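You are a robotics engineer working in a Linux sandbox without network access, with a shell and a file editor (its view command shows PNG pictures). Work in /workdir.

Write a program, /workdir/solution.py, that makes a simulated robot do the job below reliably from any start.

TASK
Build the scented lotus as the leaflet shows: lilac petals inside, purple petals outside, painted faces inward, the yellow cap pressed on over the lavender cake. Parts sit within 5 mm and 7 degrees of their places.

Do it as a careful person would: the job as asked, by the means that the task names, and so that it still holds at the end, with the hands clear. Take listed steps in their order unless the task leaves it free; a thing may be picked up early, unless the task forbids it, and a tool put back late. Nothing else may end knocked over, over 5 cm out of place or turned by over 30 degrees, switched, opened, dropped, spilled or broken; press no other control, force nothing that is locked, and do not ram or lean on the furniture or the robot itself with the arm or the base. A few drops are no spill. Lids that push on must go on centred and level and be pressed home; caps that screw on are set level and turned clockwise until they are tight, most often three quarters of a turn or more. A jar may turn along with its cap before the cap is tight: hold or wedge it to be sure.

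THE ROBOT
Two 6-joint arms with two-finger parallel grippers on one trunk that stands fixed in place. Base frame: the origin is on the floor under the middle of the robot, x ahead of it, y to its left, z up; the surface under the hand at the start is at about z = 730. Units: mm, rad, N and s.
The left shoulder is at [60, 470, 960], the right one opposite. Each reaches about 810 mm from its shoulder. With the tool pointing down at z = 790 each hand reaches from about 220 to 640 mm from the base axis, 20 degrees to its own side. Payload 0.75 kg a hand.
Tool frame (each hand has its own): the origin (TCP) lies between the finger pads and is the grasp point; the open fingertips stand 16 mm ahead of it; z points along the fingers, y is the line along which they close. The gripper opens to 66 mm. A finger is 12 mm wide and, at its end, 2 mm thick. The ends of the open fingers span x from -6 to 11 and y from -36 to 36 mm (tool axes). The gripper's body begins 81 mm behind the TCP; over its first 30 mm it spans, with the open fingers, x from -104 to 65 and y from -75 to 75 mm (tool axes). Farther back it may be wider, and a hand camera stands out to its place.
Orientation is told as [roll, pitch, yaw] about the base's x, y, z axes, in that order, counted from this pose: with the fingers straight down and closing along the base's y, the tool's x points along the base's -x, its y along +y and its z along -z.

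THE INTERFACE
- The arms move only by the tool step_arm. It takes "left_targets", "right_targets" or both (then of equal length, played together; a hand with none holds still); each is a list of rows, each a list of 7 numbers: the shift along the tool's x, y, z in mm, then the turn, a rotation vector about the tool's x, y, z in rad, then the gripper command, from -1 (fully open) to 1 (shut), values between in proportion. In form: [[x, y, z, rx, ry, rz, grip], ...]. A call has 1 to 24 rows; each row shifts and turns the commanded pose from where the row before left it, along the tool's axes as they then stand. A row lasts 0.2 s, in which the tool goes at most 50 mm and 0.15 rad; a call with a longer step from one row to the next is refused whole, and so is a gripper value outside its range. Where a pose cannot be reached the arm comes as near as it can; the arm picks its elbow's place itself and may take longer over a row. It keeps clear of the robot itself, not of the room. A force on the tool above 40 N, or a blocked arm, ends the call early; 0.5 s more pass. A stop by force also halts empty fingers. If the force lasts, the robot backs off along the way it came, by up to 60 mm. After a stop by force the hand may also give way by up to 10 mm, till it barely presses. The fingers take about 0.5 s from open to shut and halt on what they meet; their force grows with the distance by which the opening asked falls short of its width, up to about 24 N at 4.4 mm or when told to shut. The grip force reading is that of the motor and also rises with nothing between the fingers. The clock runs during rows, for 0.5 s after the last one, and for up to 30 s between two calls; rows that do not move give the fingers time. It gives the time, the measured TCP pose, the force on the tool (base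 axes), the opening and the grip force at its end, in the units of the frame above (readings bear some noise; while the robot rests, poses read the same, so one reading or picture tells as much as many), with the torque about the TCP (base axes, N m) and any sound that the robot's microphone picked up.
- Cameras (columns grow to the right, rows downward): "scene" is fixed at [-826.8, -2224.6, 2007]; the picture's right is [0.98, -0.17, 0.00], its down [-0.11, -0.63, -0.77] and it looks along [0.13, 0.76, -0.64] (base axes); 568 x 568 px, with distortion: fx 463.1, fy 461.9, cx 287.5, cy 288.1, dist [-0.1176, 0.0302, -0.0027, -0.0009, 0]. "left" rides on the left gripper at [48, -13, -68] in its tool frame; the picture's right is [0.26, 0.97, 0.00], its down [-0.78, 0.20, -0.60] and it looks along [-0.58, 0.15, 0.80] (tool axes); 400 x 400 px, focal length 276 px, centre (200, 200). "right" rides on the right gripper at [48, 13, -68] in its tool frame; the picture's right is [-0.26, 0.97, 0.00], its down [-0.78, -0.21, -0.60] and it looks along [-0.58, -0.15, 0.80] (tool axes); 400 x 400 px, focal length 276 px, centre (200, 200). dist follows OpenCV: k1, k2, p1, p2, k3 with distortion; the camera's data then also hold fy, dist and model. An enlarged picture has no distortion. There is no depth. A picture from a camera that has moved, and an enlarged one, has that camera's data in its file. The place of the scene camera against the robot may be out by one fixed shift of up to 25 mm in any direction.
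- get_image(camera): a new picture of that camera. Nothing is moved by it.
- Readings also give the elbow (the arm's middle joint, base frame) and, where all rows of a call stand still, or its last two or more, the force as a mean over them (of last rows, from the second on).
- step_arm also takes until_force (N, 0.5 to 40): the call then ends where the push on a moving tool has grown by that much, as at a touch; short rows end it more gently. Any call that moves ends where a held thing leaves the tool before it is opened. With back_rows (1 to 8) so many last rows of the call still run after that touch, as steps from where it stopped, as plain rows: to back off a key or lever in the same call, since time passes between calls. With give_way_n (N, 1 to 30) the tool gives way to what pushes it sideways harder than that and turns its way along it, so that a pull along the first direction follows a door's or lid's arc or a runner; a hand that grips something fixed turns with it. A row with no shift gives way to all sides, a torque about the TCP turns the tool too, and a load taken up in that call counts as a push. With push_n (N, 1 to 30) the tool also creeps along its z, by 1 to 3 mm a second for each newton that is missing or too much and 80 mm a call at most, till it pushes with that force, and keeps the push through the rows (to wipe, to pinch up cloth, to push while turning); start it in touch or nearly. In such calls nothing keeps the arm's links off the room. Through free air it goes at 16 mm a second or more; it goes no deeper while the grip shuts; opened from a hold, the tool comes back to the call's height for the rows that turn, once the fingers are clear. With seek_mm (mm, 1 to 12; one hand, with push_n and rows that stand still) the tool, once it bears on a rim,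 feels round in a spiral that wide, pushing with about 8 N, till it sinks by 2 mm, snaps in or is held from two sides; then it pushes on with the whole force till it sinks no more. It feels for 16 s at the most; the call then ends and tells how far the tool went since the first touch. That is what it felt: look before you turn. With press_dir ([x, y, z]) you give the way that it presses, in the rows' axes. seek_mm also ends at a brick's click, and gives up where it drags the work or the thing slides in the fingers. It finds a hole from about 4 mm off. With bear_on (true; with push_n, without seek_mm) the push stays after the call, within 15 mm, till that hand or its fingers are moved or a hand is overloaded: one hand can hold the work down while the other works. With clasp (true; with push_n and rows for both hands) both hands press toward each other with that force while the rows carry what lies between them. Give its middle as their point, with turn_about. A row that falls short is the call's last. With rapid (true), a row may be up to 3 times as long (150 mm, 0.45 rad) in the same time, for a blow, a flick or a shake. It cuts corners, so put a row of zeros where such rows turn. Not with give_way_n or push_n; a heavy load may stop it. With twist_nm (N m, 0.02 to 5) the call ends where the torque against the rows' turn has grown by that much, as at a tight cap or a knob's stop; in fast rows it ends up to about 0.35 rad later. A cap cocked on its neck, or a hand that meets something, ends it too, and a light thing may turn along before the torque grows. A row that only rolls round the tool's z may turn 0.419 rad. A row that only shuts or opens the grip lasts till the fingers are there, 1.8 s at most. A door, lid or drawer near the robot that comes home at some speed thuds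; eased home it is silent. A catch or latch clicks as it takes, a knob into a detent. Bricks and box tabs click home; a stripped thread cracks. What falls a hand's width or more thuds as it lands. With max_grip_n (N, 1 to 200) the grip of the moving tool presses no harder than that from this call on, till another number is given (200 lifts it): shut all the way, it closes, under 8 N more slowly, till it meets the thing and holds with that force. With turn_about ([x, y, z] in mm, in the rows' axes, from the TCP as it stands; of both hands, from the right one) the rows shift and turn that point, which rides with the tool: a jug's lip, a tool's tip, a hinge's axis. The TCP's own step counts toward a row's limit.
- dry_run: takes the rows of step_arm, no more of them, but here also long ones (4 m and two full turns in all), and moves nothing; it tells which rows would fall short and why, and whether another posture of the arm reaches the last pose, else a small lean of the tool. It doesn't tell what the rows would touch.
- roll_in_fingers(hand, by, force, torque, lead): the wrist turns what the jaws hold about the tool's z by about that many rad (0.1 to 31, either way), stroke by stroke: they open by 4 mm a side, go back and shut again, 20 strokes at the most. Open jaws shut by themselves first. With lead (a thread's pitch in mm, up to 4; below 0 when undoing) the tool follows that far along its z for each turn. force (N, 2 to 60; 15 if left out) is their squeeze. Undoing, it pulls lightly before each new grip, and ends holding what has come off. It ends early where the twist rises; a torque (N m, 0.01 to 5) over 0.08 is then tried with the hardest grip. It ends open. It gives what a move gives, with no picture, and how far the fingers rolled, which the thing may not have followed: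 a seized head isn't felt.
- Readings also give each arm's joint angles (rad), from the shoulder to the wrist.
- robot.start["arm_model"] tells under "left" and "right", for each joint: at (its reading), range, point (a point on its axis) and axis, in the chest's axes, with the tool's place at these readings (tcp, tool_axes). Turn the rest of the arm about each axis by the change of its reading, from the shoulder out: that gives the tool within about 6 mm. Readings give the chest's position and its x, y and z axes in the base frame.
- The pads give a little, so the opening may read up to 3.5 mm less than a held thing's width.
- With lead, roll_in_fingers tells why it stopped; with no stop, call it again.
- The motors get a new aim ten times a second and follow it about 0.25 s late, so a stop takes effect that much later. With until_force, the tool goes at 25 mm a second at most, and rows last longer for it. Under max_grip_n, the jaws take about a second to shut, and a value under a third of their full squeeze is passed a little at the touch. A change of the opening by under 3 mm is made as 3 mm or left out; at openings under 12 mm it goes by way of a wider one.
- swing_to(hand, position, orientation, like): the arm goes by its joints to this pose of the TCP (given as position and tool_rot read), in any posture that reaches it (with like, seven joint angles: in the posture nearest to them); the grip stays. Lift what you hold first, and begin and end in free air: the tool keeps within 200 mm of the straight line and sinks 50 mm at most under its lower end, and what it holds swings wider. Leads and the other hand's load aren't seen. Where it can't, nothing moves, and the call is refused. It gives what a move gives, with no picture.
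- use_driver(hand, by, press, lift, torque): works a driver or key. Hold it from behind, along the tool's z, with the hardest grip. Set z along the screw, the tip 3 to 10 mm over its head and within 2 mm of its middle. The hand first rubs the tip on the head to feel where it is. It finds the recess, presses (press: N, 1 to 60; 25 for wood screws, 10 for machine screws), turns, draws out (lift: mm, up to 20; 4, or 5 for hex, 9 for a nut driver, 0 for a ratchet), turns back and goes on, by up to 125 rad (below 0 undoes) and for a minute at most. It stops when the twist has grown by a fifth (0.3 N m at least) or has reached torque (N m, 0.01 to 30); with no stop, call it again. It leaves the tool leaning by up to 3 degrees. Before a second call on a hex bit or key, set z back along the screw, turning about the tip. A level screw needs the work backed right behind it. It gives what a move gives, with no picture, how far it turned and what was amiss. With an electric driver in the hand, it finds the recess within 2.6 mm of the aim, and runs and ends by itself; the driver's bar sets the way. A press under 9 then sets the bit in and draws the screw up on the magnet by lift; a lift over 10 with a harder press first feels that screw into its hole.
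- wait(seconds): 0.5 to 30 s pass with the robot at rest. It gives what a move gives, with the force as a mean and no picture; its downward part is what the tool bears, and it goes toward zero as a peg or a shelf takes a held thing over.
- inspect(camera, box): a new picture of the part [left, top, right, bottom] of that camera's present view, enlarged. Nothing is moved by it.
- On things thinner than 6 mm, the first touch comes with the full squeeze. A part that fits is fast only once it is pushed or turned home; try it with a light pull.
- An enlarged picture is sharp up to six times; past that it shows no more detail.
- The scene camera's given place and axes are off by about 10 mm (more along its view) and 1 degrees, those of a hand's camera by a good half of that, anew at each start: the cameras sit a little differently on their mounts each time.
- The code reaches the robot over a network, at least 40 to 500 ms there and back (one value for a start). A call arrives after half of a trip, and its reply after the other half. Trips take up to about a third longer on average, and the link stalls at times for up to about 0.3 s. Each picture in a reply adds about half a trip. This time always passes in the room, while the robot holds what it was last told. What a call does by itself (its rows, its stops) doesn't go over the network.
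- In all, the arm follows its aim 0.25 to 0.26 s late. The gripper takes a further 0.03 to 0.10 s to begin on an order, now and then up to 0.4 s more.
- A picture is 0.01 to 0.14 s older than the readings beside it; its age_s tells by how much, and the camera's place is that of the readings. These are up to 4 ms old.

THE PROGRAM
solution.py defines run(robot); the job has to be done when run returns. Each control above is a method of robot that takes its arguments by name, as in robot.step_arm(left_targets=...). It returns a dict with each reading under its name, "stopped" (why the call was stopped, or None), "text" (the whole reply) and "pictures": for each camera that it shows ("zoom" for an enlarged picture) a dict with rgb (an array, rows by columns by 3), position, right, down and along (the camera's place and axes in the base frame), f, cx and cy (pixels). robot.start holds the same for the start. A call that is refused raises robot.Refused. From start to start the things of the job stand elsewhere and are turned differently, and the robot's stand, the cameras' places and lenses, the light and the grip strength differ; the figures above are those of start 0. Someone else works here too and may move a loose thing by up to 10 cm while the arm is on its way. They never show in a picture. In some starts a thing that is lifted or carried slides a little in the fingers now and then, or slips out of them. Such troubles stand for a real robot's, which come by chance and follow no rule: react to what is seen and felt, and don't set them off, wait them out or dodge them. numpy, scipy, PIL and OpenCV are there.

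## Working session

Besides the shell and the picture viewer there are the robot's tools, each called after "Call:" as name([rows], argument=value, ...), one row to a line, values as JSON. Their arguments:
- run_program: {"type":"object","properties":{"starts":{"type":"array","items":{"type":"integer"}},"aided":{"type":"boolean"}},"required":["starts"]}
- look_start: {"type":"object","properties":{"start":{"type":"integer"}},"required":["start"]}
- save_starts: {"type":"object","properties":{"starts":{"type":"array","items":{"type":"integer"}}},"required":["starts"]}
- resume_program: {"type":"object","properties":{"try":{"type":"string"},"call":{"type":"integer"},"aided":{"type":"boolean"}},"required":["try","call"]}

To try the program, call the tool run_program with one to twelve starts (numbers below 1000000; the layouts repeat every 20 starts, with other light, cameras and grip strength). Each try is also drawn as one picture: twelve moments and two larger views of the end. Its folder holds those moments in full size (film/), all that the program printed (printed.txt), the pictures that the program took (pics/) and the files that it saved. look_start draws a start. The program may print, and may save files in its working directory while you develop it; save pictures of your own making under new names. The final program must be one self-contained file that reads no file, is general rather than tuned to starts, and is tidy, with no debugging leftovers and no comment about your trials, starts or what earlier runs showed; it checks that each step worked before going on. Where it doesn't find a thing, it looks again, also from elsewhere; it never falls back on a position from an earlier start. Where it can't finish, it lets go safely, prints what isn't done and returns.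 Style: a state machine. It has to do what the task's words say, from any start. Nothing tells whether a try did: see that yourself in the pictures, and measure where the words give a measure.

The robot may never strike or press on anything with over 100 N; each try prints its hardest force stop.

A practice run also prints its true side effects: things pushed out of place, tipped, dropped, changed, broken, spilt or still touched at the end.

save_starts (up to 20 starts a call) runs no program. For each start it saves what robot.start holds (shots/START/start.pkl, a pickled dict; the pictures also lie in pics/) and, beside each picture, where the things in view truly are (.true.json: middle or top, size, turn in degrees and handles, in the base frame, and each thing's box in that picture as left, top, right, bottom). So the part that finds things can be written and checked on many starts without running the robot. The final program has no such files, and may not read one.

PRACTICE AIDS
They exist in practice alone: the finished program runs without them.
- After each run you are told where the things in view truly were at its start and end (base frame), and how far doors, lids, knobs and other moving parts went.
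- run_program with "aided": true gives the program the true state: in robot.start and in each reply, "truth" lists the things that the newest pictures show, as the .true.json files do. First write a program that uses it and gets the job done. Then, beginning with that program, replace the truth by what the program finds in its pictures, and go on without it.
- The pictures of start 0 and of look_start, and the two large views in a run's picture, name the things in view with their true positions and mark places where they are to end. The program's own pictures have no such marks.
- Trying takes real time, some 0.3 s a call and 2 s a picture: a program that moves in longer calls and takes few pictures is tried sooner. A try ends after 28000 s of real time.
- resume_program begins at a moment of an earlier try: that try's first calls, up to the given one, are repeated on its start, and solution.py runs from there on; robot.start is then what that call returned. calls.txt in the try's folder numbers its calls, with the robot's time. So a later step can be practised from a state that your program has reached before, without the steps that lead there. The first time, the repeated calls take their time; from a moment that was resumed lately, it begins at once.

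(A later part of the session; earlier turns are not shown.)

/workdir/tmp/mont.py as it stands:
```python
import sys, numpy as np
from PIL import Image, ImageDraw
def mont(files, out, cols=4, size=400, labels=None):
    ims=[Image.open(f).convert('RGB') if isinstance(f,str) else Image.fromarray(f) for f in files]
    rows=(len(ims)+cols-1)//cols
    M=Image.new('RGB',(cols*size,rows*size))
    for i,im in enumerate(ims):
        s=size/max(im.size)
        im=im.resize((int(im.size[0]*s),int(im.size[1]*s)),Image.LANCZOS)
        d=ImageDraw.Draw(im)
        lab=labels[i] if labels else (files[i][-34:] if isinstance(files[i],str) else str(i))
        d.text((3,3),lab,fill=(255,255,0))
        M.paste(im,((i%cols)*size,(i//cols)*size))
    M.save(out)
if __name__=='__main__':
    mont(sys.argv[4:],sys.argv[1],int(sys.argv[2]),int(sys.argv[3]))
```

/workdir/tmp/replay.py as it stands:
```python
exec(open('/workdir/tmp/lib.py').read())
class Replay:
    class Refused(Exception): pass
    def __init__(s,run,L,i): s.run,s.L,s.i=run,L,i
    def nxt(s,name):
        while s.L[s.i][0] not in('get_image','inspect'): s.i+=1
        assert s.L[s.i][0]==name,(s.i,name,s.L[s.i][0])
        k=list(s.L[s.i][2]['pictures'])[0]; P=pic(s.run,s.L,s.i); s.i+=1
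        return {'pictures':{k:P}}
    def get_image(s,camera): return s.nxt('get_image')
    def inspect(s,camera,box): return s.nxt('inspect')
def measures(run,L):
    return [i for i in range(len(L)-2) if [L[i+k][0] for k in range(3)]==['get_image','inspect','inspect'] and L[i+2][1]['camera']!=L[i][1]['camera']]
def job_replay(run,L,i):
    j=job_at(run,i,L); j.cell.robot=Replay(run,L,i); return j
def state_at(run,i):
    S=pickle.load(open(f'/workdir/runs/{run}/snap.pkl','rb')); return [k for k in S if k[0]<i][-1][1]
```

```bash
cd /workdir && cat src/f_cell.py src/i_sense.py
```

```text
# -------------------------------------------------------- the robot's world

TABLE = 730.0
ORDER = [CUP, CAKE, CAP] + [LILAC] * 5 + [PURPLE] * 5


class Part:
    """A part of the kit. Once found it has a place (a standing petal also a holder) or, on the base, a seat.

    It is fitted when it has been seen to sit home in a seat that is meant for it."""

    def __init__(self, model):
        self.model, self.fitted = model, False
        self.place = self.holder = self.seat = None


class Cell:
    """The link to the robot, the calibration and what is known of the things."""

    def __init__(self, robot):
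        self.robot, self.reading = robot, robot.start
        self.rig = Rig(TABLE + 9)
        self.base, self.base_lost = None, False
        self.parts = [Part(model) for model in ORDER]
        self.holders = []
        self.leaflet, self.wall = np.zeros((0, 3)), 620.0
        self.unseen = 165.0
        self.arms = {hand: Arm(self, hand) for hand in HANDS}

    def call(self, control, **arguments):
        try:
            self.reading = getattr(self.robot, control)(**arguments)
        except self.robot.Refused as refusal:
            raise Setback(f"{control} was refused: {refusal}")
        return self.reading

    def lay_out(self, middle):
        """Places the leaflet behind, and the wall beside, the middle of the work."""
        self.leaflet = middle + np.array([[160 + 0.36 * z, y, z] for y in range(-300, 301, 20) for z in range(0, 261, 20)])
        self.wall = middle[1] + 590

    def pose(self, part):
        return part.place if part.seat is None else self.base @ part.seat

    def standing(self, ignore=()):
        """The model and pose of each part that is found and not in a hand."""
        return [(part.model, self.pose(part)) for part in self.parts if part not in ignore and self.pose(part) is not None]

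    def built(self):
        return [part for part in self.parts if part.fitted]

    def riders(self):
        return [part for part in self.parts if part.seat is not None]

    def loose(self, model):
        return [part for part in self.parts if part.model is model and not part.fitted and self.pose(part) is not None]

    def missing(self):
        return [part for part in self.parts if self.pose(part) is None]

    def is_taken(self, seat, parts):
        return any(np.linalg.norm((part.seat - seat)[:3, 3]) < 25 for part in parts if isinstance(part.model, Petal))

    def add_petal(self, model, pose):
        """Notes a petal seen standing in a holder, unless it is known already or none of its kind is missing."""
        distances = [np.linalg.norm((pose - holder)[:2, 3]) for holder in self.holders]
        index = int(np.argmin(distances)) if min(distances, default=99) < 30 else len(self.holders)
        part = next((part for part in self.missing() if part.model is model), None)
        if part is not None and index not in [other.holder for other in self.parts]:
            part.place, part.holder = pose, index
            self.holders[index:index + 1] = [level_pose(pose, self.rig.level)]

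    def obstacles(self, ignore=()):
        """Points on everything known. Parts, sockets (by number) and the 'disc' can be left out."""
        groups = [self.leaflet] + [apply(pose, model.points) for model, pose in self.standing(ignore)]
        groups += [apply(pose, HOLDER.points) for pose in self.holders]
        if self.base is not None:
            pieces = [("disc", BASE.disc_points), *enumerate(BASE.socket_points)]
            groups += [apply(self.base, points) for name, points in pieces if name not in ignore]
        return np.vstack(groups)

    def screen(self, ignore=(), extra=()):
        """A function that tells which points the parts (and extra bodies) hide from an eye."""
        bodies = [(model, inverse(pose)) for model, pose in [*self.standing(ignore), *extra]]

        def hidden(points, eye):
            covered = np.zeros(len(points), bool)
            for model, back in bodies:
                covered |= model.covers(apply(back, points), apply(back, eye))
            return covered
        return hidden


def calibrate_mount(arm, picture):
    """Finds the camera's true place on the hand from the fingers in its picture."""
    view, fingers = View(picture, MOUNT[arm.hand]), Fingers(arm.opening)
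    edges = fingers.edges(None)
    _, _, normals, side = image_normals(view, edges)
    outward = 3 * normals * side[:, None]
    shifts = np.mgrid[-18:19, -12:13, -18:19:2].reshape(3, -1).T
    pixels = view.project(edges[None, ::2, :3] + shifts[:, None])
    shade = cv2.GaussianBlur(np.log(view.channels[..., 0] + 15), (0, 0), 1.0)
    score = np.clip(sample(shade, pixels + outward[::2]) - sample(shade, pixels - outward[::2]), -0.3, 0.5).mean(1)
    fit = Fit([view], fingers, shift(*shifts[score.argmax()]), [6] * 3 + [0.008] * 3, [1, 0.7, 0.5, 0.3, 0.2])
    if fit.match < 0.6:
        return False
    mount = inverse(fit.pose) @ MOUNT[arm.hand]
    carry = np.block([[np.eye(3), skew(mount[:3, 3])], [np.zeros((3, 3)), np.eye(3)]])
    covariance = np.linalg.inv(fit.info + 1e-6 * np.eye(6)) + np.diag([0.15] * 3 + [0.002] * 3) ** 2
    arm.cell.rig.add_mount(arm.hand, mount, carry.T @ np.linalg.inv(covariance) @ carry)
    return True


def greenness(view):
    r, g, b = np.moveaxis(cv2.GaussianBlur(view.rgb, (0, 0), 1.2), 2, 0) + 4
    return np.clip((g / np.maximum(r, b) - 1.08) / 0.12, 0, 1)


def spot_base(views, level):
    """The middle of a green disc of the base's size, and how well it shows."""
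    grid = np.mgrid[100:900:5, -500:500:5].transpose(1, 2, 0)
    points = np.dstack([grid, np.full(grid.shape[:2], level + BASE.FLOOR)])
    votes = sum(view.shows(points) * (2 * sample(greenness(view), view.project(points)) - 1) for view in views)
    radius = 5 * np.hypot(*np.mgrid[-25:26, -25:26])
    kernel = np.where(radius < BASE.RADIUS, 1.0, -0.5 * (radius < 125)) / (radius < BASE.RADIUS).sum()
    score = cv2.filter2D(np.clip(votes, -1, 1), -1, kernel, borderType=cv2.BORDER_CONSTANT)
    score -= cv2.filter2D(np.clip(votes, -1, 0), -1, np.minimum(kernel, 0), borderType=cv2.BORDER_CONSTANT) * 0.7
    best = np.unravel_index(score.argmax(), score.shape)
    return np.r_[grid[best], level], score[best]


def base_outline(pose):
    return apply(pose, np.vstack([circle(BASE.RADIUS, z, (0, 0), (0, 0), count=12)[:, :3] for z in (0, 45)]))


def about_eye(view, pose, slide, swing):
    """Covariance of a thing's seeming pose when the camera's own place and aim are unsure."""
    carry = np.block([[np.eye(3), -skew(pose[:3, 3] - view.eye)], [np.zeros((3, 3)), np.eye(3)]])
    return carry @ np.diag([slide ** 2] * 3 + [swing ** 2] * 3) @ carry.T


def search_base(view, level, hidden=None):
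    """The base's pose in one picture, with nothing known beforehand."""
    centre, score = spot_base([view], level)
    if score < 0.35:
        return None
    spread = about_eye(view, shift(*centre), 15, 0.05) + np.diag([0, 0, 0, 0, 0, 0.01])
    fits = [Fit([view], BASE, shift(*centre) @ turn(Z, rad(a)), spread, [7, 5, 4, 3, 2, 1.5, 1], hidden) for a in range(0, 72, 12)]
    return max(fits, key=lambda fit: fit.match)


def calibrate_on_base(arm, view):
    """Finds the base in the view, measures it on an enlarged picture and hands that to the calibration."""
    rig, fit = arm.cell.rig, None
    if any(sighting[0] == arm.hand for sighting in rig.sightings):
        fit = Fit([view], BASE, rig.base(), about_eye(view, rig.base(), 10, 0.04), [6, 5, 4, 3, 2, 1.5, 1])
    if fit is None or fit.match < 0.55:
        fit = search_base(view, rig.level)
    if fit is None or fit.match < 0.5:
        return False
    pose = same_way(fit.pose, rig.base()) if rig.places else fit.pose
    close = arm.zoom(base_outline(pose))
    fit = Fit([close], BASE, pose, about_eye(close, pose, 10, 0.04), [1.5, 1, 0.7, 0.5, 0.35])
    log("calib", arm.hand, fit.match, fit.pose[:3, 3])
    if fit.match < 0.5:
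        return False
    if not rig.places:
        rig.new_place(fit.pose)
    covariance = np.linalg.inv(fit.info + 1e-6 * np.eye(6)) + np.diag([0.2] * 3 + [0.0015] * 3) ** 2
    rig.add_sighting(arm.hand, arm.q, inverse(close.pose) @ fit.pose, covariance)
    return True


# ------------------------------------------------------------------ seeing

def spread_about(pivot, pose, axes, sizes):
    """Covariance of a pose that may shift along, and turn about, the given axes through a pivot."""
    carry = np.block([[axes, -skew(pose[:3, 3] - pivot) @ axes], [np.zeros((3, 3)), axes]])
    return carry @ np.diag(np.square(sizes)) @ carry.T


def level_pose(pose, level):
    return shift(pose[0, 3], pose[1, 3], level) @ turn(Z, heading(pose[:, 0]))


def base_spread(view, pose, loose):
    return about_eye(view, pose, 2.5, 0.008) + np.diag([loose ** 2, loose ** 2, 0, 0, 0, (loose / 80) ** 2])


def same_way(pose, before):
    """Of the five poses in which the base looks the same, the one turned least from the one before."""
    return pose @ turn(Z, rad(72) * round(wrap(heading(before[:, 0]) - heading(pose[:, 0])) / rad(72)))


def fit_base(cell, views, bodies=(), loose=5):
    """The fit of the base near its known pose; the parts and the given bodies may hide some of it."""
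    hidden = cell.screen(extra=bodies)
    fit = Fit(views[:1], BASE, cell.base, base_spread(views[0], cell.base, loose), [loose, 0.7 * loose, 4, 3, 2, 1.5, 1], hidden, 1.5)
    fit = Fit(views, BASE, fit.pose, base_spread(views[0], fit.pose, 2), [1, 0.7, 0.5, 0.35], hidden, 1.5)
    log("base", fit.match, fit.count, gap(cell.base, fit.pose) * [1, 1, 1, 57, 57, 57])
    return fit


def sight_base(cell, views, bodies=(), loose=5):
    """The base's pose as this camera sees it; the cell's record of it is brought up to date."""
    fit = fit_base(cell, views, bodies, loose)
    cell.base_lost = fit.match < 0.5
    if cell.base_lost:
        raise Setback("the base is not where it was")
    cell.base = level_pose(fit.pose, cell.rig.level)
    return fit.pose


def evidence(fit):
    return (fit.match - 0.4) * np.sqrt(fit.count)


def sight_held(arm, views, model, held, hidden, edge_on=()):
    """The pose of the held part in the tool frame, or None if it does not show.

    The fingers keep a petal in their plane, so only edge-on views may tell how it stands out of it."""
    tool, flat = arm.pose, isinstance(model, Petal)
    sizes = [3, 0.6, 3, 0.02, 0.05, 0.02] if flat else [2, 0.4, 2.5, 0.02, 0.05, 0.02]

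    def refine(pictures, guess, scales, sizes):
        return Fit(pictures, model, guess, spread_about(apply(tool, PAD), guess, tool[:3, :3], sizes), scales, hidden, 4)

    def attempt(across, along, twist):
        guess, loose = tool @ shift(across, 0, along) @ about(PAD, twist * Y) @ held, [4, 0.05, 4, 0.001, 0.06, 0.001] if edge_on else sizes
        return refine(views, refine(views[:1], guess, [3, 2, 1.5, 1, 0.7], loose).pose, [1, 0.7, 0.5], loose)

    best = attempt(0, 0, 0)
    move = gap(held, inverse(tool) @ best.pose)
    log("held", best.match, best.count, move * [1, 1, 1, 57, 57, 57])
    if best.match < 0.7 or np.linalg.norm(move[:3]) > 5 or np.linalg.norm(move[3:]) > 0.06:
        slips = product((0, -8, 8), (0, 10, -10, 20), (0, -0.15, 0.15, -0.35, 0.35)) if flat else \
            product((0, -5, 5), (0, 6), (0, -0.2, 0.2, -0.4, 0.4, -0.65, 0.65))
        best = max((attempt(*slip) for slip in slips), key=evidence)
        log("held again", best.match, best.count, gap(held, inverse(tool) @ best.pose) * [1, 1, 1, 57, 57, 57])
    final = refine([*views, *edge_on], best.pose, [1.5, 1, 0.7, 0.5, 0.3][0 if edge_on else 2:], sizes)
    log("held final", final.match, final.count, gap(inverse(tool) @ best.pose, inverse(tool) @ final.pose) * [1, 1, 1, 57, 57, 57])
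    return inverse(tool) @ final.pose if best.match > 0.4 else None


def squared(model, pose):
    """A round part's pose, made plumb or level where it nearly is."""
    axis = pose[:3, 2]
    ideal = max((Z, -Z, unit(axis * [1, 1, 0])), key=lambda way: way @ axis)
    return about(apply(pose, model.middle), swing(axis, ideal)) @ pose if ideal @ axis > np.cos(rad(8)) else pose


def overlap(view, mask, model, pose):
    """How well a round part's outline and the patch of its colour agree, from 0 to 1."""
    body = np.zeros(mask.shape, np.float32)
    cv2.fillConvexPoly(body, cv2.convexHull(view.project(apply(pose, model.skin[..., :3].reshape(-1, 3))).round().astype(np.int32)), 1)
    return (body * mask * view.free).sum() / ((np.maximum(body, mask) * view.free).sum() + 1)


def sight_posture(cell, views, part, middle):
    """The fit of a round part that stands or lies in any way near a point."""
    model, hidden, fits = part.model, cell.screen([part]), []
    masks = [colour_mask(view, model) for view in views]
    rings = ((90, 1), (65, 6), (33, 9), (0, 12), (-40, 8), (-89, 1))
    for axis in (direction(2 * np.pi * k / count, rad(elevation)) for elevation, count in rings for k in range(count)):
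        guess = frame(rotation(swing(Z, axis)), middle - axis * model.length / 2)
        fit = Fit(views, model, guess, spread_about(middle, guess, np.eye(3), [6] * 3 + [0.15] * 3), [4, 3, 2, 1.5, 1, 0.7], hidden, 4)
        fit.shape = np.mean([overlap(view, mask, model, fit.pose) for view, mask in zip(views, masks)])
        fits.append(fit)
    fits.sort(key=lambda fit: -fit.match - fit.shape * (model is not CUP))
    log("posture", *[(f.match, f.shape, f.count, f.pose[:3, 2]) for f in fits[:6]])
    return fits[0]


def sight_loose(cell, views, part):
    """The fit of a loose round part near its known pose."""
    middle, tilt = apply(part.place, part.model.middle), 0.015 if part.place[2, 2] > 0.999 else 0.05
    spread = spread_about(middle, part.place, np.eye(3), [5, 5, 2.5, tilt, tilt, tilt])
    fit = Fit(views[:1], part.model, part.place, spread, [3, 2.5, 2, 1.5, 1, 0.7], cell.screen([part]), 3)
    return Fit(views, part.model, fit.pose, spread, [1, 0.7, 0.5], cell.screen([part]), 3)


def sight_stand(cell, views, part):
    """The best fit of a petal together with its holder, and the petal's seat in it."""
    holder, hidden = cell.holders[part.holder], cell.screen([part])
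    back = turn(Z, np.pi * (holder[:3, 0] @ part.place[:3, 0] < 0))
    options = [(Fit(views, stand, holder @ back @ shift(x, y, 0), [6, 6, 2, 0.012, 0.012, 0.08], [3, 2, 1.5, 1], hidden, 3), stand.seat)
               for stand in (Stand(part.model, lean) for lean in (-0.1, -0.05, 0, 0.05, 0.1))
               for x, y in product((0, -7, 7, -14, 14), (0, -9, 9))]
    return max(options, key=lambda option: evidence(option[0]))


def looks_empty(view, seat, hidden):
    """Whether the picture shows the green of the base where a petal in this seat would leave its socket."""
    sight = unit(apply(inverse(seat), view.eye))
    points = apply(seat, np.array(list(product([2 * np.sign(sight[0])], (-6, -3, 0, 3, 6), (21, 23, 25)))))
    points = points[view.shows(points) & ~hidden(points, view.eye)]
    return abs(sight[0]) > 0.35 and len(points) > 5 and sample(greenness(view), view.project(points)).mean() > 0.5


def sight_seated(cell, views, part, base):
    """The best fit of a part at, above or beside its seat, and its pose against the seat."""
    seat, hidden, fits = base @ part.seat, cell.screen([part], [(BASE, base)]), []
    offsets = [(0, 0, rise) for rise in np.arange(0, HANDLING[part.model].travel + 2, 4.0)]
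    if part.model not in SEATS and looks_empty(views[-1], seat, hidden):
        offsets = product((-9, 9), (-5, 0, 5), (-6, 0))
    for offset in offsets:
        guess = seat @ shift(*offset)
        spread = spread_about(apply(guess, 10 * Z), guess, seat[:3, :3], [0.7, 0.7, 3, 0.05, 0.05, 0.03])
        fit = Fit(views[:1], part.model, guess, spread, [3, 2, 1.5, 1], hidden, 3)
        fits.append(Fit(views, part.model, fit.pose, spread, [1, 0.7, 0.5], hidden, 3))
    best = max(fits, key=lambda fit: fit.match)
    log("seated", part.model.name, best.match, best.count, gap(np.eye(4), inverse(seat) @ best.pose) * [1, 1, 1, 57, 57, 57])
    return best, inverse(seat) @ best.pose


def is_home(model, error, slack=1.0):
    """Whether a part that stands so against its seat sits home."""
    return np.hypot(*error[:2, 3]) < 3.5 * slack and error[2, 3] < (2 if model is CAP else 3.6) * slack and error[2, 2] > np.cos(rad(5.5) * slack)


def petal_agreement(cell, view, base):
    """How well the petals built in would cover petal colour in the picture if the base stood so, in coarse steps."""
    points = [apply(base @ part.seat, part.model.points) for part in cell.riders() if part.model not in SEATS]
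    return round(6 * mask_share([view], [colour_mask(view, LILAC)], np.vstack(points)[None])[0]) if points else 0


def showing(views, model, pose):
    return [view for view in views if view.shows(apply(pose, model.points)).mean() > 0.6]


def find_petals(cell, views, grid):
    """Models and poses of the petals that stand in holders, the surest first."""
    found = []
    for model, pose, score in petal_candidates(views, grid):
        seen = showing(views, model, pose)
        fit = Fit(seen, model, pose, [8, 8, 2, 0.06, 0.06, 0.3], [5, 4, 3, 2, 1.5, 1], contrast=3)
        if fit.match > 0.48 and np.linalg.norm((fit.pose - cell.base)[:2, 3]) > BASE.RADIUS + 20:
            painted = sum(mask_share([view], [colour_mask(view, model)], apply(fit.pose, model.points)[None])[0] *
                          unit(fit.pose[:3, 3] - view.eye) for view in seen)
            found.append((score + 2 * fit.match, model, fit.pose @ turn(Z, np.pi * (painted @ fit.pose[:3, 0] < 0))))
    found.sort(key=lambda f: -f[0])
    chosen = []
    for _, model, pose in found:
        if all(np.linalg.norm((pose - other)[:2, 3]) > 30 for _, other in chosen):
            chosen.append((model, pose))
    return chosen
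```

```bash
cd /workdir && cat src/e_arm.py
```

```text
# ------------------------------------------------------------------ motion

PAD = np.array([3.5, 0, 13.0])


class Setback(Exception):
    """A step did not work; the state machine decides what to do about it."""


def box_distances(points, boxes):
    outside = np.maximum(np.maximum(boxes[:, 0] - points[:, None], points[:, None] - boxes[:, 1]), 0)
    return np.sqrt((outside ** 2).sum(2))


def box_corners(boxes):
    picks = np.array([[i, j, k] for i in (0, 1) for j in (0, 1) for k in (0, 1)])
    return boxes[:, picks, np.arange(3)]


class Arm:
    """One arm, moved in calibrated coordinates, with its friction and droop led by the command."""

    def __init__(self, cell, hand):
        self.cell, self.hand = cell, hand
        self.command = self.q
        self.grip = -1.0
        self.trim = np.zeros((2, 6))
        self.strain = np.zeros(6)
        self.load = None
        self.tone = np.full(3, 130.0)

    @property
    def other(self):
        return self.cell.arms[HANDS[self.hand == "left"]]

    @property
    def q(self):
        return np.array(self.cell.reading[self.hand + "_joint angles"])[[0, 1, 3, 4, 5, 6]]

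    @property
    def opening(self):
        return self.cell.reading[self.hand + "_grip_width"]

    @property
    def pose(self):
        return self.cell.rig.tool(self.hand, self.q)

    @property
    def camera(self):
        return self.pose @ self.cell.rig.mount(self.hand)

    @property
    def resting(self):
        """The posture in which the arm waits, high up and on its own side."""
        return self.joints_for(shift(270, -SIDE[self.hand] * 330, 1090 + 60 * (self.load is not None)) @ DOWN)

    @property
    def body(self):
        return Fingers(self.opening), self.pose

    def joints_for(self, pose):
        true = backward(self.hand, pose)
        if true is None:
            return None
        q = self.cell.rig.read_joints(self.hand, true)
        return q if (q > JOINT_MIN).all() and (q < JOINT_MAX).all() else None

    def joints_near(self, pose, pivot):
        """Joint angles for the pose, leaned towards the shoulder about the pivot as little as the reach demands."""
        axis = unit(np.cross(Z, SHOULDER[self.hand] - pivot))
        for angle in rad(np.arange(0, 30, 0.25)):
            q = self.joints_for(about(pivot, axis * angle) @ pose)
            if q is not None and q[2] > 0.45 and (JOINT_MAX - q).min() > 0.01:
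                return q
        return None

    def nearest(self, pose, pivot):
        q = self.joints_near(pose, pivot)
        if q is None:
            raise Setback(f"the {self.hand} arm cannot reach its goal")
        return self.cell.rig.tool(self.hand, q)

    # ----- room

    def outline(self, q):
        """Points on the hand, the forearm and what the hand holds."""
        tool, _, origins = chain(self.hand, self.cell.rig.true_joints(self.hand, q))
        corners = box_corners(Fingers(self.opening).boxes(self.hand))
        points = np.vstack([corners.reshape(-1, 3), corners.mean(1)] + ([] if self.load is None else [self.load]))
        forearm = np.linspace(origins[2], origins[3], 8)[:, None] + 30 * np.vstack([np.eye(3), -np.eye(3)])
        return np.vstack([apply(tool, points), forearm.reshape(-1, 3)])

    def room(self, ignore=(), opening=None, alone=False):
        """A function that tells how much free room the arm has at given joint angles."""
        points = self.cell.obstacles(ignore)
        neighbour = self.other.outline(self.other.q)[:0 if alone else None]
        slack = np.r_[np.zeros(len(points)), np.full(len(neighbour), 25.0)]
        points = np.vstack([points, neighbour])
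        boxes = Fingers(self.opening if opening is None else opening).boxes(self.hand)
        corners = box_corners(boxes).reshape(-1, 3)
        carried = np.zeros((0, 3)) if self.load is None else self.load
        floor = self.cell.rig.level + self.cell.unseen - 6 + np.r_[0.1 * np.maximum(-corners[:, 2], 0), np.zeros(len(carried))]

        def at(q):
            tool, _, origins = chain(self.hand, self.cell.rig.true_joints(self.hand, q))
            local, hull = apply(inverse(tool), points), apply(tool, np.vstack([corners, carried]))
            near = np.linalg.norm(local + 60 * Z, axis=1) < 250
            gaps = [60.0, (hull[:, 2] - floor).min(), self.cell.wall - max(hull[:, 1].max(), origins[2:4, 1].max() + 35)]
            if near.any():
                gaps.append((box_distances(local[near], boxes).min(1) - slack[near]).min())
                if len(carried):
                    gaps.append((np.linalg.norm(local[near, None] - carried, axis=2).min(1) - slack[near]).min() - 4)
            link = origins[3] - origins[2]
            share = np.clip((points - origins[2]) @ link / (link @ link), 0, 1)
            gaps.append((np.linalg.norm(points - origins[2] - share[:, None] * link, axis=1) - slack).min(initial=99) - 35)
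            return min(gaps)
        return at

    # ----- rows

    def _lead(self, q):
        """How far the command must lead each joint for it to move down (first row) or up."""
        lever, upper = hand_moment(self.hand, q), np.sin(q[1] + UPPER_BEND)
        down = np.array([-2.7, -26.5 - 27 * upper, -16, -6, -4.3, -3.5]) + lever * [0, -5, 2.4, -6, -7.2, 0]
        up = np.array([2.9, 2.5 - 9 * upper, -0.5, 6, 4.5, 4]) + lever * [0, -2.5, 4, -4, -4, 0]
        return np.array([down, up]) / 1000 + self.trim

    def send(self, commands, **options):
        """Plays commanded joint angles, one a row."""
        steps = [q for a, b in zip([self.command, *commands], commands) for q in self.between(a, b, 47)]
        poses = [forward(self.hand, q) for q in [self.command, *steps]]
        rows = [[*map(float, gap(np.eye(4), inverse(a) @ b)), self.grip] for a, b in zip(poses, poses[1:])]
        for first in range(0, len(rows), 24):
            reply = self.cell.call("step_arm", **{self.hand + "_targets": rows[first:first + 24]}, **options)
            if reply["stopped"] or any("out of reach" in key for key in reply):
                self.anchor()
                raise Setback(f"the {self.hand} arm was stopped: {reply['stopped'] or 'out of reach'}")
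        self.command = commands[-1]

    def anchor(self):
        """Makes the commanded pose known by setting it to where the arm stands."""
        self.command, self.strain = self.q + self._lead(self.q).mean(0), np.zeros(6)
        pose = forward(self.hand, self.command)
        angles = Rotation.from_matrix((pose @ DOWN)[:3, :3]).as_euler("xyz")
        self.cell.call("swing_to", hand=self.hand, position=pose[:3, 3].tolist(), orientation=angles.tolist(),
                       like=np.insert(self.command, 2, 0).tolist())

    def follow(self, path, learn=False, force=NONE, point=NONE):
        """Moves through these joint angles, and ends with a point that rides with the tool pushing with a force."""
        path = [self.q, *path]
        strain = jacobian(self.hand, path[-1], apply(forward(self.hand, path[-1]), point))[:3].T @ force / STIFFNESS
        lead, sense, commands = self.command - self.strain - path[0], np.zeros(6), []
        for i, (a, b) in enumerate(zip(path, path[1:])):
            ahead = path[min(i + 4, len(path) - 1)] - path[max(0, min(i, len(path) - 5))]
            sense = np.where(np.abs(ahead) > 0.0007, np.sign(ahead), sense)
            down, up = self._lead(b)
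            lead = np.where(sense > 0, up, np.where(sense < 0, down, np.clip(lead, down, up)))
            commands += [a + lead, b + lead][i > 0:]
        commands = commands + np.linspace(self.strain, strain, len(commands) + 1)[1:]
        self.strain = strain
        self.send([*commands, commands[-1]])
        if learn:
            self.trim += 0.15 * np.array([sense < 0, sense > 0]) * np.clip(path[-1] - self.q, -0.01, 0.01)

    def between(self, a, b, step=36.0):
        """Joint angles from a to b, so close that the tool goes at most one step from each to the next."""
        poses = [forward(self.hand, q) for q in np.linspace(a, b, 7)]
        moves = np.array([gap(p, q) for p, q in zip(poses, poses[1:])])
        count = int(6 * max(np.linalg.norm(moves[:, :3], axis=1).max(), 330 * np.linalg.norm(moves[:, 3:], axis=1).max()) / step) + 1
        return list(np.linspace(a, b, count + 1)[1:])

    def line(self, start, goal, step, pivot=None):
        """Joint angles along a straight line between two tool poses; None if part of it is out of reach.

        With a pivot (tool axes) the tool may lean about that point where the line runs out of reach."""
        move = gap(start, goal)
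        count = int(max(np.linalg.norm(move[:3]), 250 * np.linalg.norm(move[3:])) / step) + 1
        poses = [nudge(start, move * k / count) for k in range(1, count + 1)]
        path = [self.joints_for(p) if pivot is None else self.joints_near(p, apply(p, pivot)) for p in poses]
        return None if any(q is None for q in path) else path

    def slide(self, goal, step=12.0, pivot=None):
        path = self.line(self.pose, goal, step, pivot)
        if path is None:
            raise Setback(f"the {self.hand} arm cannot reach along its line")
        self.follow(path)

    def settle(self, goal, point=(0, 0, 0), tolerance=(1.0, 1.0, 1.5), tries=4):
        """Nudges the tool until a point that rides with it is where the goal puts it (tolerance in tool axes)."""
        target = self.joints_for(goal)
        if target is None:
            raise Setback(f"the {self.hand} arm cannot reach its goal")
        for _ in range(tries):
            error = inverse(goal) @ self.pose
            if (np.abs(apply(error, np.array(point)) - point) < tolerance).all() and np.abs(target - self.q).max() < 0.014:
                return
            move = np.where(np.abs(target - self.q) > 0.0012, target - self.q, 0)
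            self.follow(self.between(self.q, self.q + move / 2, 8) + self.between(self.q + move / 2, self.q + move, 8), True)

    def route(self, goal):
        """A path to the goal that keeps clear of everything known, rising on the way if it must."""
        room, start = self.room(), self.q
        ends = [(self.cell.rig.tool(self.hand, q), q, room(q) - 2) for q in (start, goal)]

        def clear(q, ample):
            tool = self.cell.rig.tool(self.hand, q)
            return room(q) >= min(ample, *(free + 0.1 * np.linalg.norm(gap(tool, pose) * [1, 1, 1, 150, 150, 150]) for pose, _, free in ends))

        def raised(pose, q):
            straight = [self.joints_near(p, p[:3, 3]) for p in (lifted(pose, 70), pose @ shift(0, 0, -70), lifted(pose, 150))]
            folded = [np.clip(q + np.array([0, -1, -0.2, 0, 1.2, 0]) * a, JOINT_MIN, JOINT_MAX) for a in (0.3, 0.6)]
            return [[]] + [[v] for v in straight + folded if v is not None] + [[v, folded[1]] for v in straight[:2] if v is not None]

        detour = [np.r_[self.resting[:5], q[5]] for q in (start, goal)]
        options = [[start, *a, *via, *b[::-1], goal] for a, via, b in product(raised(*ends[0][:2]), ([], detour), raised(*ends[1][:2]))]
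        options.sort(key=lambda stops: np.abs(np.diff(stops, axis=0)).dot([3, 3, 2, 1, 1, 0.3]).sum())
        checked = {}
        for ample, stops in product((22, 11), options):
            for a, b in zip(stops, stops[1:]):
                key = ample, a.tobytes(), b.tobytes()
                if key not in checked:
                    checked[key] = all(clear(q, ample) for q in self.between(a, b, 16))
                if not checked[key]:
                    break
            else:
                return [q for a, b in zip(stops, stops[1:]) for q in self.between(a, b)]
        return None

    def go(self, goal):
        path = None if goal is None else self.route(goal)
        if path is None:
            raise Setback(f"the {self.hand} arm finds no free way")
        self.play(path)

    def play(self, path):
        """Follows a route, starting and ending gently."""
        steps, goal = [self.q, *path], path[-1]
        self.follow([0.6 * steps[0] + 0.4 * steps[1], *path[:-1], 0.5 * (steps[-2] + goal), 0.15 * steps[-2] + 0.85 * goal, goal])

    def lay_down(self):
        """Lowers what the hand holds to the board and lets go of it."""
        drop = apply(self.pose, self.load)[:, 2].min() - self.cell.rig.level
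        room, path = self.room(), self.line(self.pose, lifted(self.pose, -drop), 6, PAD) or []
        path = list(takewhile(lambda q: room(q) > 0, path))
        if path:
            self.follow(path)
        self.set_opening(min(self.opening + 12, 66))
        self.load = None
        self.slide(self.pose @ shift(0, 0, -70), 10, PAD)

    def set_opening(self, width):
        self.grip = float(np.clip(1 - width / 33.0, -1, 1))
        self.send([self.command] * 4)

    def shut(self, force):
        self.grip = 1.0
        self.send([self.command] * (4 if force > 100 else 9), max_grip_n=force)

    def relax(self):
        """Takes the push off the joints, leaving the tool where it is."""
        start, self.strain = self.command, np.zeros(6)
        self.send(list(np.linspace(start, self.q + self._lead(self.q).mean(0), 4)[1:]))

    # ----- looking

    def view_joints(self, target, azimuth, elevation, distance, room, pixel=(200, 115)):
        """The easiest free posture in which the camera sees the target from the given side."""
        sight = -direction(azimuth, elevation)
        mount = self.cell.rig.mount(self.hand)
        aimed = rotation(swing(mount[:3, :3] @ unit(np.array([pixel[0] - 200, pixel[1] - 200, 276.0])), sight))
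        options = []
        for roll in np.arange(0, 2 * np.pi, 0.2):
            R = rotation(sight * roll) @ aimed
            q = self.joints_for(frame(R, target - sight * distance - R @ mount[:3, 3]))
            if q is not None and q[2] > 0.5 and q[4] > 0.35:
                options.append((0.5 * abs(q[3]) + 0.25 * np.abs(q - self.q).sum() + 2 * R[2, 2], q))
        return next((q for _, q in sorted(options, key=lambda o: o[0]) if room(q) > 25), None)

    def taking_in(self, pose, point):
        """The tool pose, shifted as far as it takes for the camera to have the point well inside its picture."""
        for aside in range(0, 49, 6):
            shifted = self.nearest(pose @ shift(aside, 0, 0), apply(pose, PAD + aside * X))
            local = apply(inverse(shifted @ self.cell.rig.mount(self.hand)), point)
            if local[1] / local[2] > -0.48:
                break
        return shifted

    def vantages(self, points, hidden, elevations, distances, normal=None):
        """Sides (azimuth, elevation, distance) from which the points, or a face with this normal, show best."""
        def blindness(side):
            way = direction(*side[:2])
            return hidden(points, middle + side[2] * way).mean() + (0 if normal is None else (1 - abs(way @ normal)) ** 1.5)

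        middle = points.mean(0)
        towards = heading(SHOULDER[self.hand] - middle)
        sides = [(towards + rad(a), rad(e), d) for d in distances for e in elevations for a in (0, 35, -35, 70, -70, 105, -105, 140, -140)]
        return sorted(sides, key=lambda side: round(8 * blindness(side)))

    def face(self, target, sides):
        """Goes to the first of the sides that can be had and tells the direction from the target to the camera."""
        room = self.room()
        for side in sides:
            q = self.view_joints(target, *side, room)
            if q is not None and self.route(q) is not None:
                self.go(q)
                return direction(*side[:2])
        return None

    def view(self, picture, q=None, opening=None):
        tool = self.cell.rig.tool(self.hand, self.q if q is None else q)
        view = View(picture, tool @ self.cell.rig.mount(self.hand), self.tone)
        fingers = Fingers(self.opening if opening is None else opening)
        for side in (1, -1):
            view.cover(apply(tool, np.vstack([fingers.corners(side, 0), fingers.corners(side, 62)])), int(1 + view.f / 140))
        return view

    def look(self):
        return self.view(self.cell.robot.get_image(camera=self.hand)["pictures"][self.hand])

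    def zoom(self, points, margin=12):
        """An enlarged view of the points."""
        local = apply(inverse(self.camera), points)
        pixels = np.clip(local[:, :2] / np.maximum(local[:, 2:], 1) * 276 + 200, 0, 400)
        size = int(np.clip(np.ptp(pixels, axis=0).max() + 2 * margin, 67, 400))
        corner = np.clip((pixels.min(0) + pixels.max(0) - size) / 2, 0, 400 - size).astype(int)
        box = [*corner.tolist(), *(corner + size).tolist()]
        return self.view(self.cell.robot.inspect(camera=self.hand, box=box)["pictures"]["zoom"])
```

```bash
cd /workdir && cat src/c_parts.py; cat tmp/lib.py tmp/h4.py; ls runs | tail -30
```

```text
# ------------------------------------------------- shapes of hand and parts

OUT, IN, UP, UNDER = (1, 0), (-1, 0), (0, 1), (0, -1)


def box_side(out, half, z):
    """The two ends of a rectangle's side that faces the given way."""
    return [np.r_[(out + k * np.cross(Z, out))[:2] * half, z] for k in (-1, 1)]


class Fingers:
    """The fingers at a given opening, in the tool frame."""

    def __init__(self, opening):
        self.opening = opening

    def corners(self, side, back):
        """The cross-section of one finger so far behind its tip."""
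        return np.array([[x, side * (self.opening / 2 + y), 16 - back]
                         for x in (-1.52 - 0.35 * back, 8.37 + 0.19 * back) for y in (0.093 * back, 1.56 + 0.45 * back)])

    def edges(self, eye):
        rows = []
        for side in (1, -1):
            tip, root = self.corners(side, 0), self.corners(side, 34)
            rows += [segment(tip[3], root[3], 20, bright=side * Y + Z), segment(tip[0], root[0], 16, bright=-side * Y),
                     segment(tip[0], tip[2], 6, bright=Z), segment(tip[2], tip[3], 2, bright=Z, trim=0.4)]
        return np.vstack(rows)

    def boxes(self, hand):
        """Boxes that enclose fingers, rail, body, bracket, camera and wrist: low and high corners."""
        y = MOUNT[hand][1, 3]
        boxes = [([-32, -75, -102], [25, 75, -76]), ([-40, -38, -175], [35, 38, -95]),
                 ([-111, -24, -140], [-35, 24, -90]), ([30, y - 15, -100], [66, y + 15, -56]),
                 ([-35, -42, -232], [35, 42, -175])]
        for side in (1, -1):
            for near, far in ((0, 4), (4, 9), (9, 15), (15, 22), (22, 32), (32, 45), (45, 60), (60, 92)):
                corners = np.vstack([self.corners(side, near), self.corners(side, min(far, 64))])
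                bulge = 10 * X * (far > 50)
                boxes.append((np.r_[corners.min(0)[:2], 16 - far] - bulge / 2, corners.max(0) + bulge))
        return np.array(boxes, float)

    def covers(self, points, eye):
        boxes = [(low, high) for low, high in self.boxes("left") if low[0] < 0]
        return np.any([behind_box(points, eye, np.eye(4), low, high) for low, high in boxes], 0)


class Base:
    """The lotus base: origin in the middle of its underside, x towards an inner socket."""

    RADIUS, FLOOR, RING_TOP = 92.0, 24.7, 34.6
    HALF_SOCKET = np.array([5.87, 14.89])

    def __init__(self):
        self.sockets = [turn(Z, rad(36 * k)) @ (shift(76.95, 0, 46.42) @ turn(Y, rad(32)) if k % 2 else
                                                shift(41.81, 0, 49.0) @ turn(Y, rad(12))) for k in range(10)]
        bevel, mouth = (0.7, 0.7), (-0.8, 0.6)
        self.all_edges = np.vstack([moved(s, self._socket_edges(s)) for s in self.sockets] + [
            circle(25.28, self.RING_TOP, UP, OUT, bright=IN), circle(23.27, self.RING_TOP, UP, mouth, bright=OUT),
            circle(21.29, self.RING_TOP - 2.14, mouth, mouth, bright=OUT), circle(25.54, self.FLOOR, OUT, UP, CREASE, OUT),
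            circle(self.RADIUS, 4.5, OUT, OUT, count=140), circle(self.RADIUS, 19.34, OUT, bevel, count=140),
            circle(88.18, self.FLOOR, UP, bevel, count=140)])
        block = np.array([[x, y, z] for x in (-6, 6) for y in (-15, -5, 5, 15) for z in (0, -10, -20)])
        self.socket_points = [apply(s, block) for s in self.sockets]
        self.disc_points = np.vstack([circle(r, z, UP, UP, count=int(r * 0.6))[:, :3] for r, z in (
            (92, 8), (90, 22), (78, self.FLOOR), (66, self.FLOOR), (54, self.FLOOR), (24, self.RING_TOP))])

    def _socket_edges(self, socket):
        def down_to_floor(point):
            return point - Z * (apply(socket, point)[2] - self.FLOOR) / socket[2, 2]

        rows = []
        for out in (X, -X, Y, -Y):
            along, count = np.cross(Z, out), 8 if out[0] else 3
            chamfer = 0.47 * Z - 0.88 * out
            wall = box_side(out, self.HALF_SOCKET, -4)
            feet = [down_to_floor(p) for p in wall]
            rows += [segment(*box_side(out, [5.52, 14.44], 0), count, (Z, out), bright=-out, trim=1.8),
                     segment(*box_side(out, [3.79, 12.81], 0), count, (Z, chamfer), bright=out),
                     segment(*box_side(out, [2.31, 11.25], -2.05), count, (chamfer, chamfer), SUNKEN, out),
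                     segment(*feet, count, (out, socket[2, :3]), CREASE)]
            if out[0]:
                rows += [segment(wall[0], feet[0], 7, (out, -along)), segment(wall[1], feet[1], 7, (out, along))]
        return np.vstack(rows)

    def hides(self, points, eye, skip=0.3):
        half = self.HALF_SOCKET - 0.3
        return np.any([behind_box(points, eye, s, np.r_[-half, -45], np.r_[half, -0.3], skip) for s in self.sockets], 0)

    def covers(self, points, eye):
        return self.hides(points, eye, 0.0) | behind_cylinder(points, eye, 25.3, 0, self.RING_TOP)

    def edges(self, eye):
        edges = facing(self.all_edges, eye)
        return edges[~self.hides(edges[:, :3], eye, np.where(edges[:, 15] == SUNKEN, 6.0, 0.3))]


class Petal:
    """A flat petal: origin at the end of its foot, z along it, the painted face towards -x."""

    FOOT, HALF_THICK = 24.0, 2.0

    def __init__(self, name, length, half_widths):
        self.name, self.length, self.middle = name, length, length / 2 * Z
        self.heights = np.r_[0, 1.2, np.linspace(self.FOOT, length, len(half_widths))]
        self.widths = np.r_[9.8, 11, half_widths]
        self.waist = self.heights[self.widths.argmax()]
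        side = np.c_[0 * self.widths, self.widths, self.heights]
        ring = np.vstack([side, side[::-1] * [1, -1, 1], side[:1]])
        rows = []
        for a, b in zip(ring, ring[1:]):
            out, size = unit(np.cross(b - a, X)), np.linalg.norm(b - a)
            if size > 3:
                count = int(size / (1.2 if max(a[2], b[2]) <= self.FOOT else 3))
                rows += [segment(a + face, b + face, count, (unit(face), out), trim=0.3) for face in (2 * X, -2 * X)]
        rows += [segment(p - 2 * X, p + 2 * X, 6, (Y * np.sign(p[1]), -Z), trim=0.5) for p in ring[[1, -3]]]
        self.all_edges = np.vstack(rows)
        self.points = np.array([[0, k * self.half_width(z), z] for z in np.linspace(0, length, 16) for k in (-1, -0.5, 0, 0.5, 1)])

    def half_width(self, z):
        return np.interp(z, self.heights, self.widths, -9, -9)

    def hides(self, points, eye, margin=0.0):
        way = eye - points
        across = np.where(np.abs(way[:, :1]) < 1e-6, 1e-6, way[:, :1])
        limits = np.clip((np.array([-1, 1]) * (self.HALF_THICK + margin) - points[:, :1]) / across, 0, 1)
        probes = points + np.linspace(limits[:, :1], limits[:, 1:], 9) * way
        return (np.abs(probes[..., 1]) < self.half_width(probes[..., 2]) + margin).any(0) & (np.ptp(limits, axis=1) > 0)

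    def covers(self, points, eye):
        return self.hides(points, eye, 1.0)

    def edges(self, eye):
        sight = unit(eye - self.all_edges[:, :3])
        edges = self.all_edges[np.maximum((self.all_edges[:, 9:12] * sight).sum(1), (self.all_edges[:, 12:15] * sight).sum(1)) > 0.01]
        return edges[~self.hides(edges[:, :3], eye, -0.25)]


class Holder:
    """A block on the board with a slot for a petal's foot: origin on the board, the slot along y."""

    HALF, TOP = np.array([8.3, 17.9]), 20.0
    SEAT = shift(0, 0, 4)

    def __init__(self):
        rows = []
        for out in (X, -X, Y, -Y):
            along, count = np.cross(Z, out), 12 if out[0] else 9
            top, feet, mouth = (box_side(out, *level) for level in ((self.HALF, self.TOP), (self.HALF, 0), ([3.7, 13.2], self.TOP)))
            rows += [segment(*top, count, (Z, out)), segment(*feet, count, (out, Z), CREASE), segment(*mouth, count, (Z, Z), bright=out)]
            if out[0]:
                rows += [segment(top[0], feet[0], 6, (out, -along)), segment(top[1], feet[1], 6, (out, along))]
        self.all_edges = np.vstack(rows)
        self.points = np.array([[x, y, z] for x in (-8, 8) for y in (-18, -6, 6, 18) for z in (8, self.TOP)])

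    def covers(self, points, eye):
        return behind_box(points, eye, np.eye(4), np.r_[-self.HALF, 0], np.r_[self.HALF, self.TOP])

    def edges(self, eye):
        return facing(self.all_edges, eye)


class Stand:
    """A petal that leans by a given angle in its holder, in the holder's frame."""

    def __init__(self, petal, lean):
        self.petal, self.seat = petal, about(12 * Z, lean * Y) @ Holder.SEAT

    def edges(self, eye):
        back = inverse(self.seat)
        block, leaf = HOLDER.edges(eye), moved(self.seat, self.petal.edges(apply(back, eye)))
        return np.vstack([block[~self.petal.covers(apply(back, block[:, :3]), apply(back, eye))], leaf[leaf[:, 2] > Holder.TOP]])


class Round:
    """A round part: origin in the middle of its underside. The wall is given as (radius, height)."""

    def __init__(self, name, wall, rims):
        self.name, self.rims = name, np.vstack(rims)
        wall = np.array(wall, float)
        self.radius, self.length = wall.max(0)
        self.middle = self.length / 2 * Z
        normals = unit(np.gradient(wall, axis=0))[:, ::-1] * [1, -1]
        out = circle(1, 0, NONE[:2], NONE[:2], count=48)[:, :3]
        self.skin = np.concatenate([m[:, :1, None] * out + m[:, 1:, None] * Z for m in (wall, normals)], 2)
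        self.points = self.skin[np.linspace(0, len(wall) - 1, 3).astype(int), ::4, :3].reshape(-1, 3)

    def covers(self, points, eye):
        return behind_cylinder(points, eye, self.radius + 0.7, -0.7, self.length + 0.7)

    def edges(self, eye):
        front = (self.skin[..., 3:] * (eye - self.skin[..., :3])).sum(2, keepdims=True)
        field = np.concatenate([self.skin, front], 2)
        contour = []
        for a, b in ((field, np.roll(field, 1, 1)), (field[1:], field[:-1])):
            crossing = a[..., 6] * b[..., 6] < 0
            a, b = a[crossing], b[crossing]
            contour.append(a + (b - a) * a[:, 6:] / (a[:, 6:] - b[:, 6:]))
        contour = np.vstack(contour)
        tangents = unit(np.cross(contour[:, 3:6], eye - contour[:, :3]))
        return np.vstack([facing(self.rims, eye), np.c_[contour[:, :3], tangents, np.zeros((len(contour), 10))]])


def straight_wall(radius, top):
    return [(radius, z) for z in np.arange(1, top, 1.5)] + [(radius, top)]


BASE, HOLDER = Base(), Holder()
CUP = Round("scent cup", straight_wall(21, 19.5) + [(19.2, 20.5), (19.2, 23), (19.2, 25.2), (17.5, 26)], [
    circle(16.1, 24.85, (-0.6, 0.8), IN, count=60), circle(17.05, 26, UP, UP, count=60), circle(19.1, 25.4, UP, OUT, count=60),
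    circle(19.1, 20.4, OUT, OUT, bright=UP), circle(21, 19.55, OUT, OUT, bright=UP, count=60), circle(21, 1.5, OUT, UNDER, count=60)])
CAKE = Round("lavender cake", straight_wall(15, 28) + [(13.6, 30)], [
    circle(13.6, 30, UP, UP), circle(15, 28, OUT, OUT), circle(15, 1.8, OUT, OUT, count=60), circle(13.6, 0, UNDER, UNDER)])
CAP = Round("yellow cap", straight_wall(23.5, 17) + [(23.5 * np.cos(a) ** 1.1, 18 + 12 * np.sin(a) ** 1.1) for a in np.linspace(0, 1.45, 14)], [
    circle(23.5, 0.5, OUT, UNDER, count=80), circle(20.5, 0, UNDER, UNDER, bright=OUT), circle(23.5, 18, OUT, OUT, bright=UP, count=60)])
LILAC = Petal("lilac petal", 134.0, [11, 13, 15.4, 17.5, 19.6, 20.4, 20.7, 19.9, 18.2, 15.5, 11.3, 6.8, 0.8])
PURPLE = Petal("purple petal", 164.0, [11, 15.6, 20, 23, 24.8, 26.1, 26.1, 24.9, 22.4, 18.8, 14, 8.5, 0.8])


import pickle,sys,glob,json,os
sys.path.insert(0,'/workdir/tmp')
from mont import mont
for n in sorted(glob.glob('/workdir/src/[a-w]_*.py')): exec(compile(open(n).read(),n,'exec'))
np.set_printoptions(precision=2,suppress=True,linewidth=200)
def load(run):
    L=pickle.load(open(f'/workdir/runs/{run}/log.pkl','rb'))
    F=sorted([f for f in glob.glob(f'/workdir/runs/{run}/pics/*.png') if not os.path.basename(f).startswith('000_')],key=lambda f:int(os.path.basename(f).split('_')[0])); k=0
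    for i,(n,a,r) in enumerate(L):
        for cam,P in r.get('pictures',{}).items():
            if i==0: P['file']=f'/workdir/runs/{run}/pics/000_{cam}.png'
            elif k<len(F): P['file']=F[k]; k+=1
    return L
def pic(run,L,i,cam=None):
    P=L[i][2]['pictures']; cam=cam or list(P)[0]; P=dict(P[cam])
    P['rgb']=cv2.imread(P['file'])[...,::-1].copy(); return P
def draw(view,items,z=2,gain=1.3):
    im=cv2.resize(np.clip(view.rgb*gain,0,255).astype(np.uint8),None,fx=z,fy=z,interpolation=cv2.INTER_CUBIC)
    for k,(model,pose) in enumerate(items):
        P=apply(pose,model if isinstance(model,np.ndarray) else model.edges(apply(inverse(pose),view.eye))[:,:3])
        for u in (view.project(P)+.5)*z-.5:
            if abs(u).max()<5000: cv2.circle(im,tuple((u*16).astype(int)),20,[(255,0,0),(0,255,255),(255,255,0)][k%3],-1,cv2.LINE_AA,4)
    return im
class FakeRobot:
    class Refused(Exception): pass
    def __init__(s,start): s.start=start
def truths(s):
    out={}
    for f in glob.glob(f'/workdir/shots/{s}/pics/*.true.json'):
        d=json.load(open(f)); d=d if isinstance(d,list) else d.get('things',d)
        for x in d: out[(x['name'],tuple(x.get('centre',x.get('top',()))))]=x
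    return list(out.values())
def reading_at(L,i):
    while 'left_position' not in L[i][2]: i-=1
    return L[i][2]
def cell_at(L,rig,i):
    c=Cell(FakeRobot(reading_at(L,i))); c.rig.__dict__.update(rig); return c
def idx(L,num):
    return [i for i,(n,a,r) in enumerate(L) if i and any(int(os.path.basename(P['file']).split('_')[0])==num for P in r.get('pictures',{}).values())][0]
def view_at(run,L,rig,i):
    c=cell_at(L,rig,i); a=c.arms[L[i][1]['camera']]; return a,a.view(pic(run,L,i))
def p6(T): return np.r_[T[:3,3],rotation_vector(T[:3,:3])*57.3]
def texts(run,a,b):
    L=load(run); base={'stopped','text','time','pictures','chest position','chest axes','taken','truth'}
    for i in range(a,min(b,len(L))):
        r=L[i][2]; x={k:v for k,v in r.items() if k not in base and not k.startswith(('left','right')) and 'times;' not in k}
        extra=[l for l in r.get('text','').split('\n') if not l.startswith(('left','right','time','chest','taken')) and 'nlarged' not in l]
        if x or r.get('stopped') or extra: print(i,L[i][0],r.get('stopped'),x,extra)
def show(run,nums,out='tmp/m.png',cols=4,size=400):
    F=[f for n in nums for f in sorted(glob.glob(f'/workdir/runs/{run}/pics/{n:03d}_*.png'))]
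    mont(F,out,cols,size,[os.path.basename(f) for f in F])
def show(run,nums,out='tmp/m.png',cols=4,size=400):
    L=load(run); F=[(n,P['file']) for n in nums for P in L[n][2].get('pictures',{}).values()]
    mont([f for _,f in F],out,cols,size,[str(n) for n,_ in F])
exec(open('/workdir/src/x_dbg.py').read().split('PULL=False')[0].replace('def log(','def _log(').replace('precision=1','precision=2'))
def log(*a):
    if VERB: print(*map(_f,a))
VERB=False
def job_at(run,i,L=None):
    S=pickle.load(open(f'/workdir/runs/{run}/snap.pkl','rb')); k=[k for k in S if k[0]<i][-1]
    j=object.__new__(Job); j.__dict__.update(_alive(pickle.loads(S[k]),{})); j.cell.reading=reading_at(L or load(run),i); return j
def job_view(run,L,j,i): return j.cell.arms[L[i][1]['camera']].view(pic(run,L,i))
def survey_views(run):
    L=load(run); S=pickle.load(open(f'/workdir/runs/{run}/snap.pkl','rb')); K=list(S); b=K[2][0] if len(K)>2 else len(L)-1
    j=job_at(run,K[1][0]+1,L); vs=[]
    for i in range(1,b+1):
        if L[i][0]=='get_image': j.cell.reading=reading_at(L,i); vs.append(job_view(run,L,j,i))
    T={}
    for i in range(b+1):
        for t in L[i][2].get('truth',[]): T[t['name'],tuple(np.round(np.array(t['centre'])/8))]=t
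    return j,vs,list(T.values())
exec(open('/workdir/tmp/replay.py').read())
np.set_printoptions(precision=1)
run=sys.argv[1]; L=load(run)
for i in range(int(sys.argv[2]),len(L)):
    if L[i][0] not in('get_image','inspect'): continue
    j=job_at(run,i+3 if state_at(run,i)=='turn_base' and state_at(run,i+1)!='turn_base' else i,L); j.cell.reading=reading_at(L,i); c=j.cell; v=job_view(run,L,j,i)
    f=fit_base(c,[v])
    if f.match<0.55: continue
    out=[]
    for k,p in enumerate(c.parts[8:]):
        if p.fitted and v.shows(apply(f.pose@p.seat,p.model.points)).mean()>0.7:
            fit,e=sight_seated(c,[v],p,f.pose); g=gap(np.eye(4),e)
            out.append(f'{k}@{np.degrees(heading((f.pose@p.seat)[:,0])):.0f}: {fit.match:.2f} {apply(e,150*Z)[:2]}')
    print(i,state_at(run,i),L[i][1]['camera'][0],*out,sep=' | ')
023_start127
023_start128
023_start129
023_start130
023_start134
024_start122
024_start123
024_start126
024_start130
024_start134
025_start122
025_start123
025_start126
025_start130
025_start131
025_start132
025_start133
025_start134
026_start140
026_start141
026_start144
026_start145
026_start146
026_start147
026_start148
026_start149
026_start151
026_start154
026_start155
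026_start156
```

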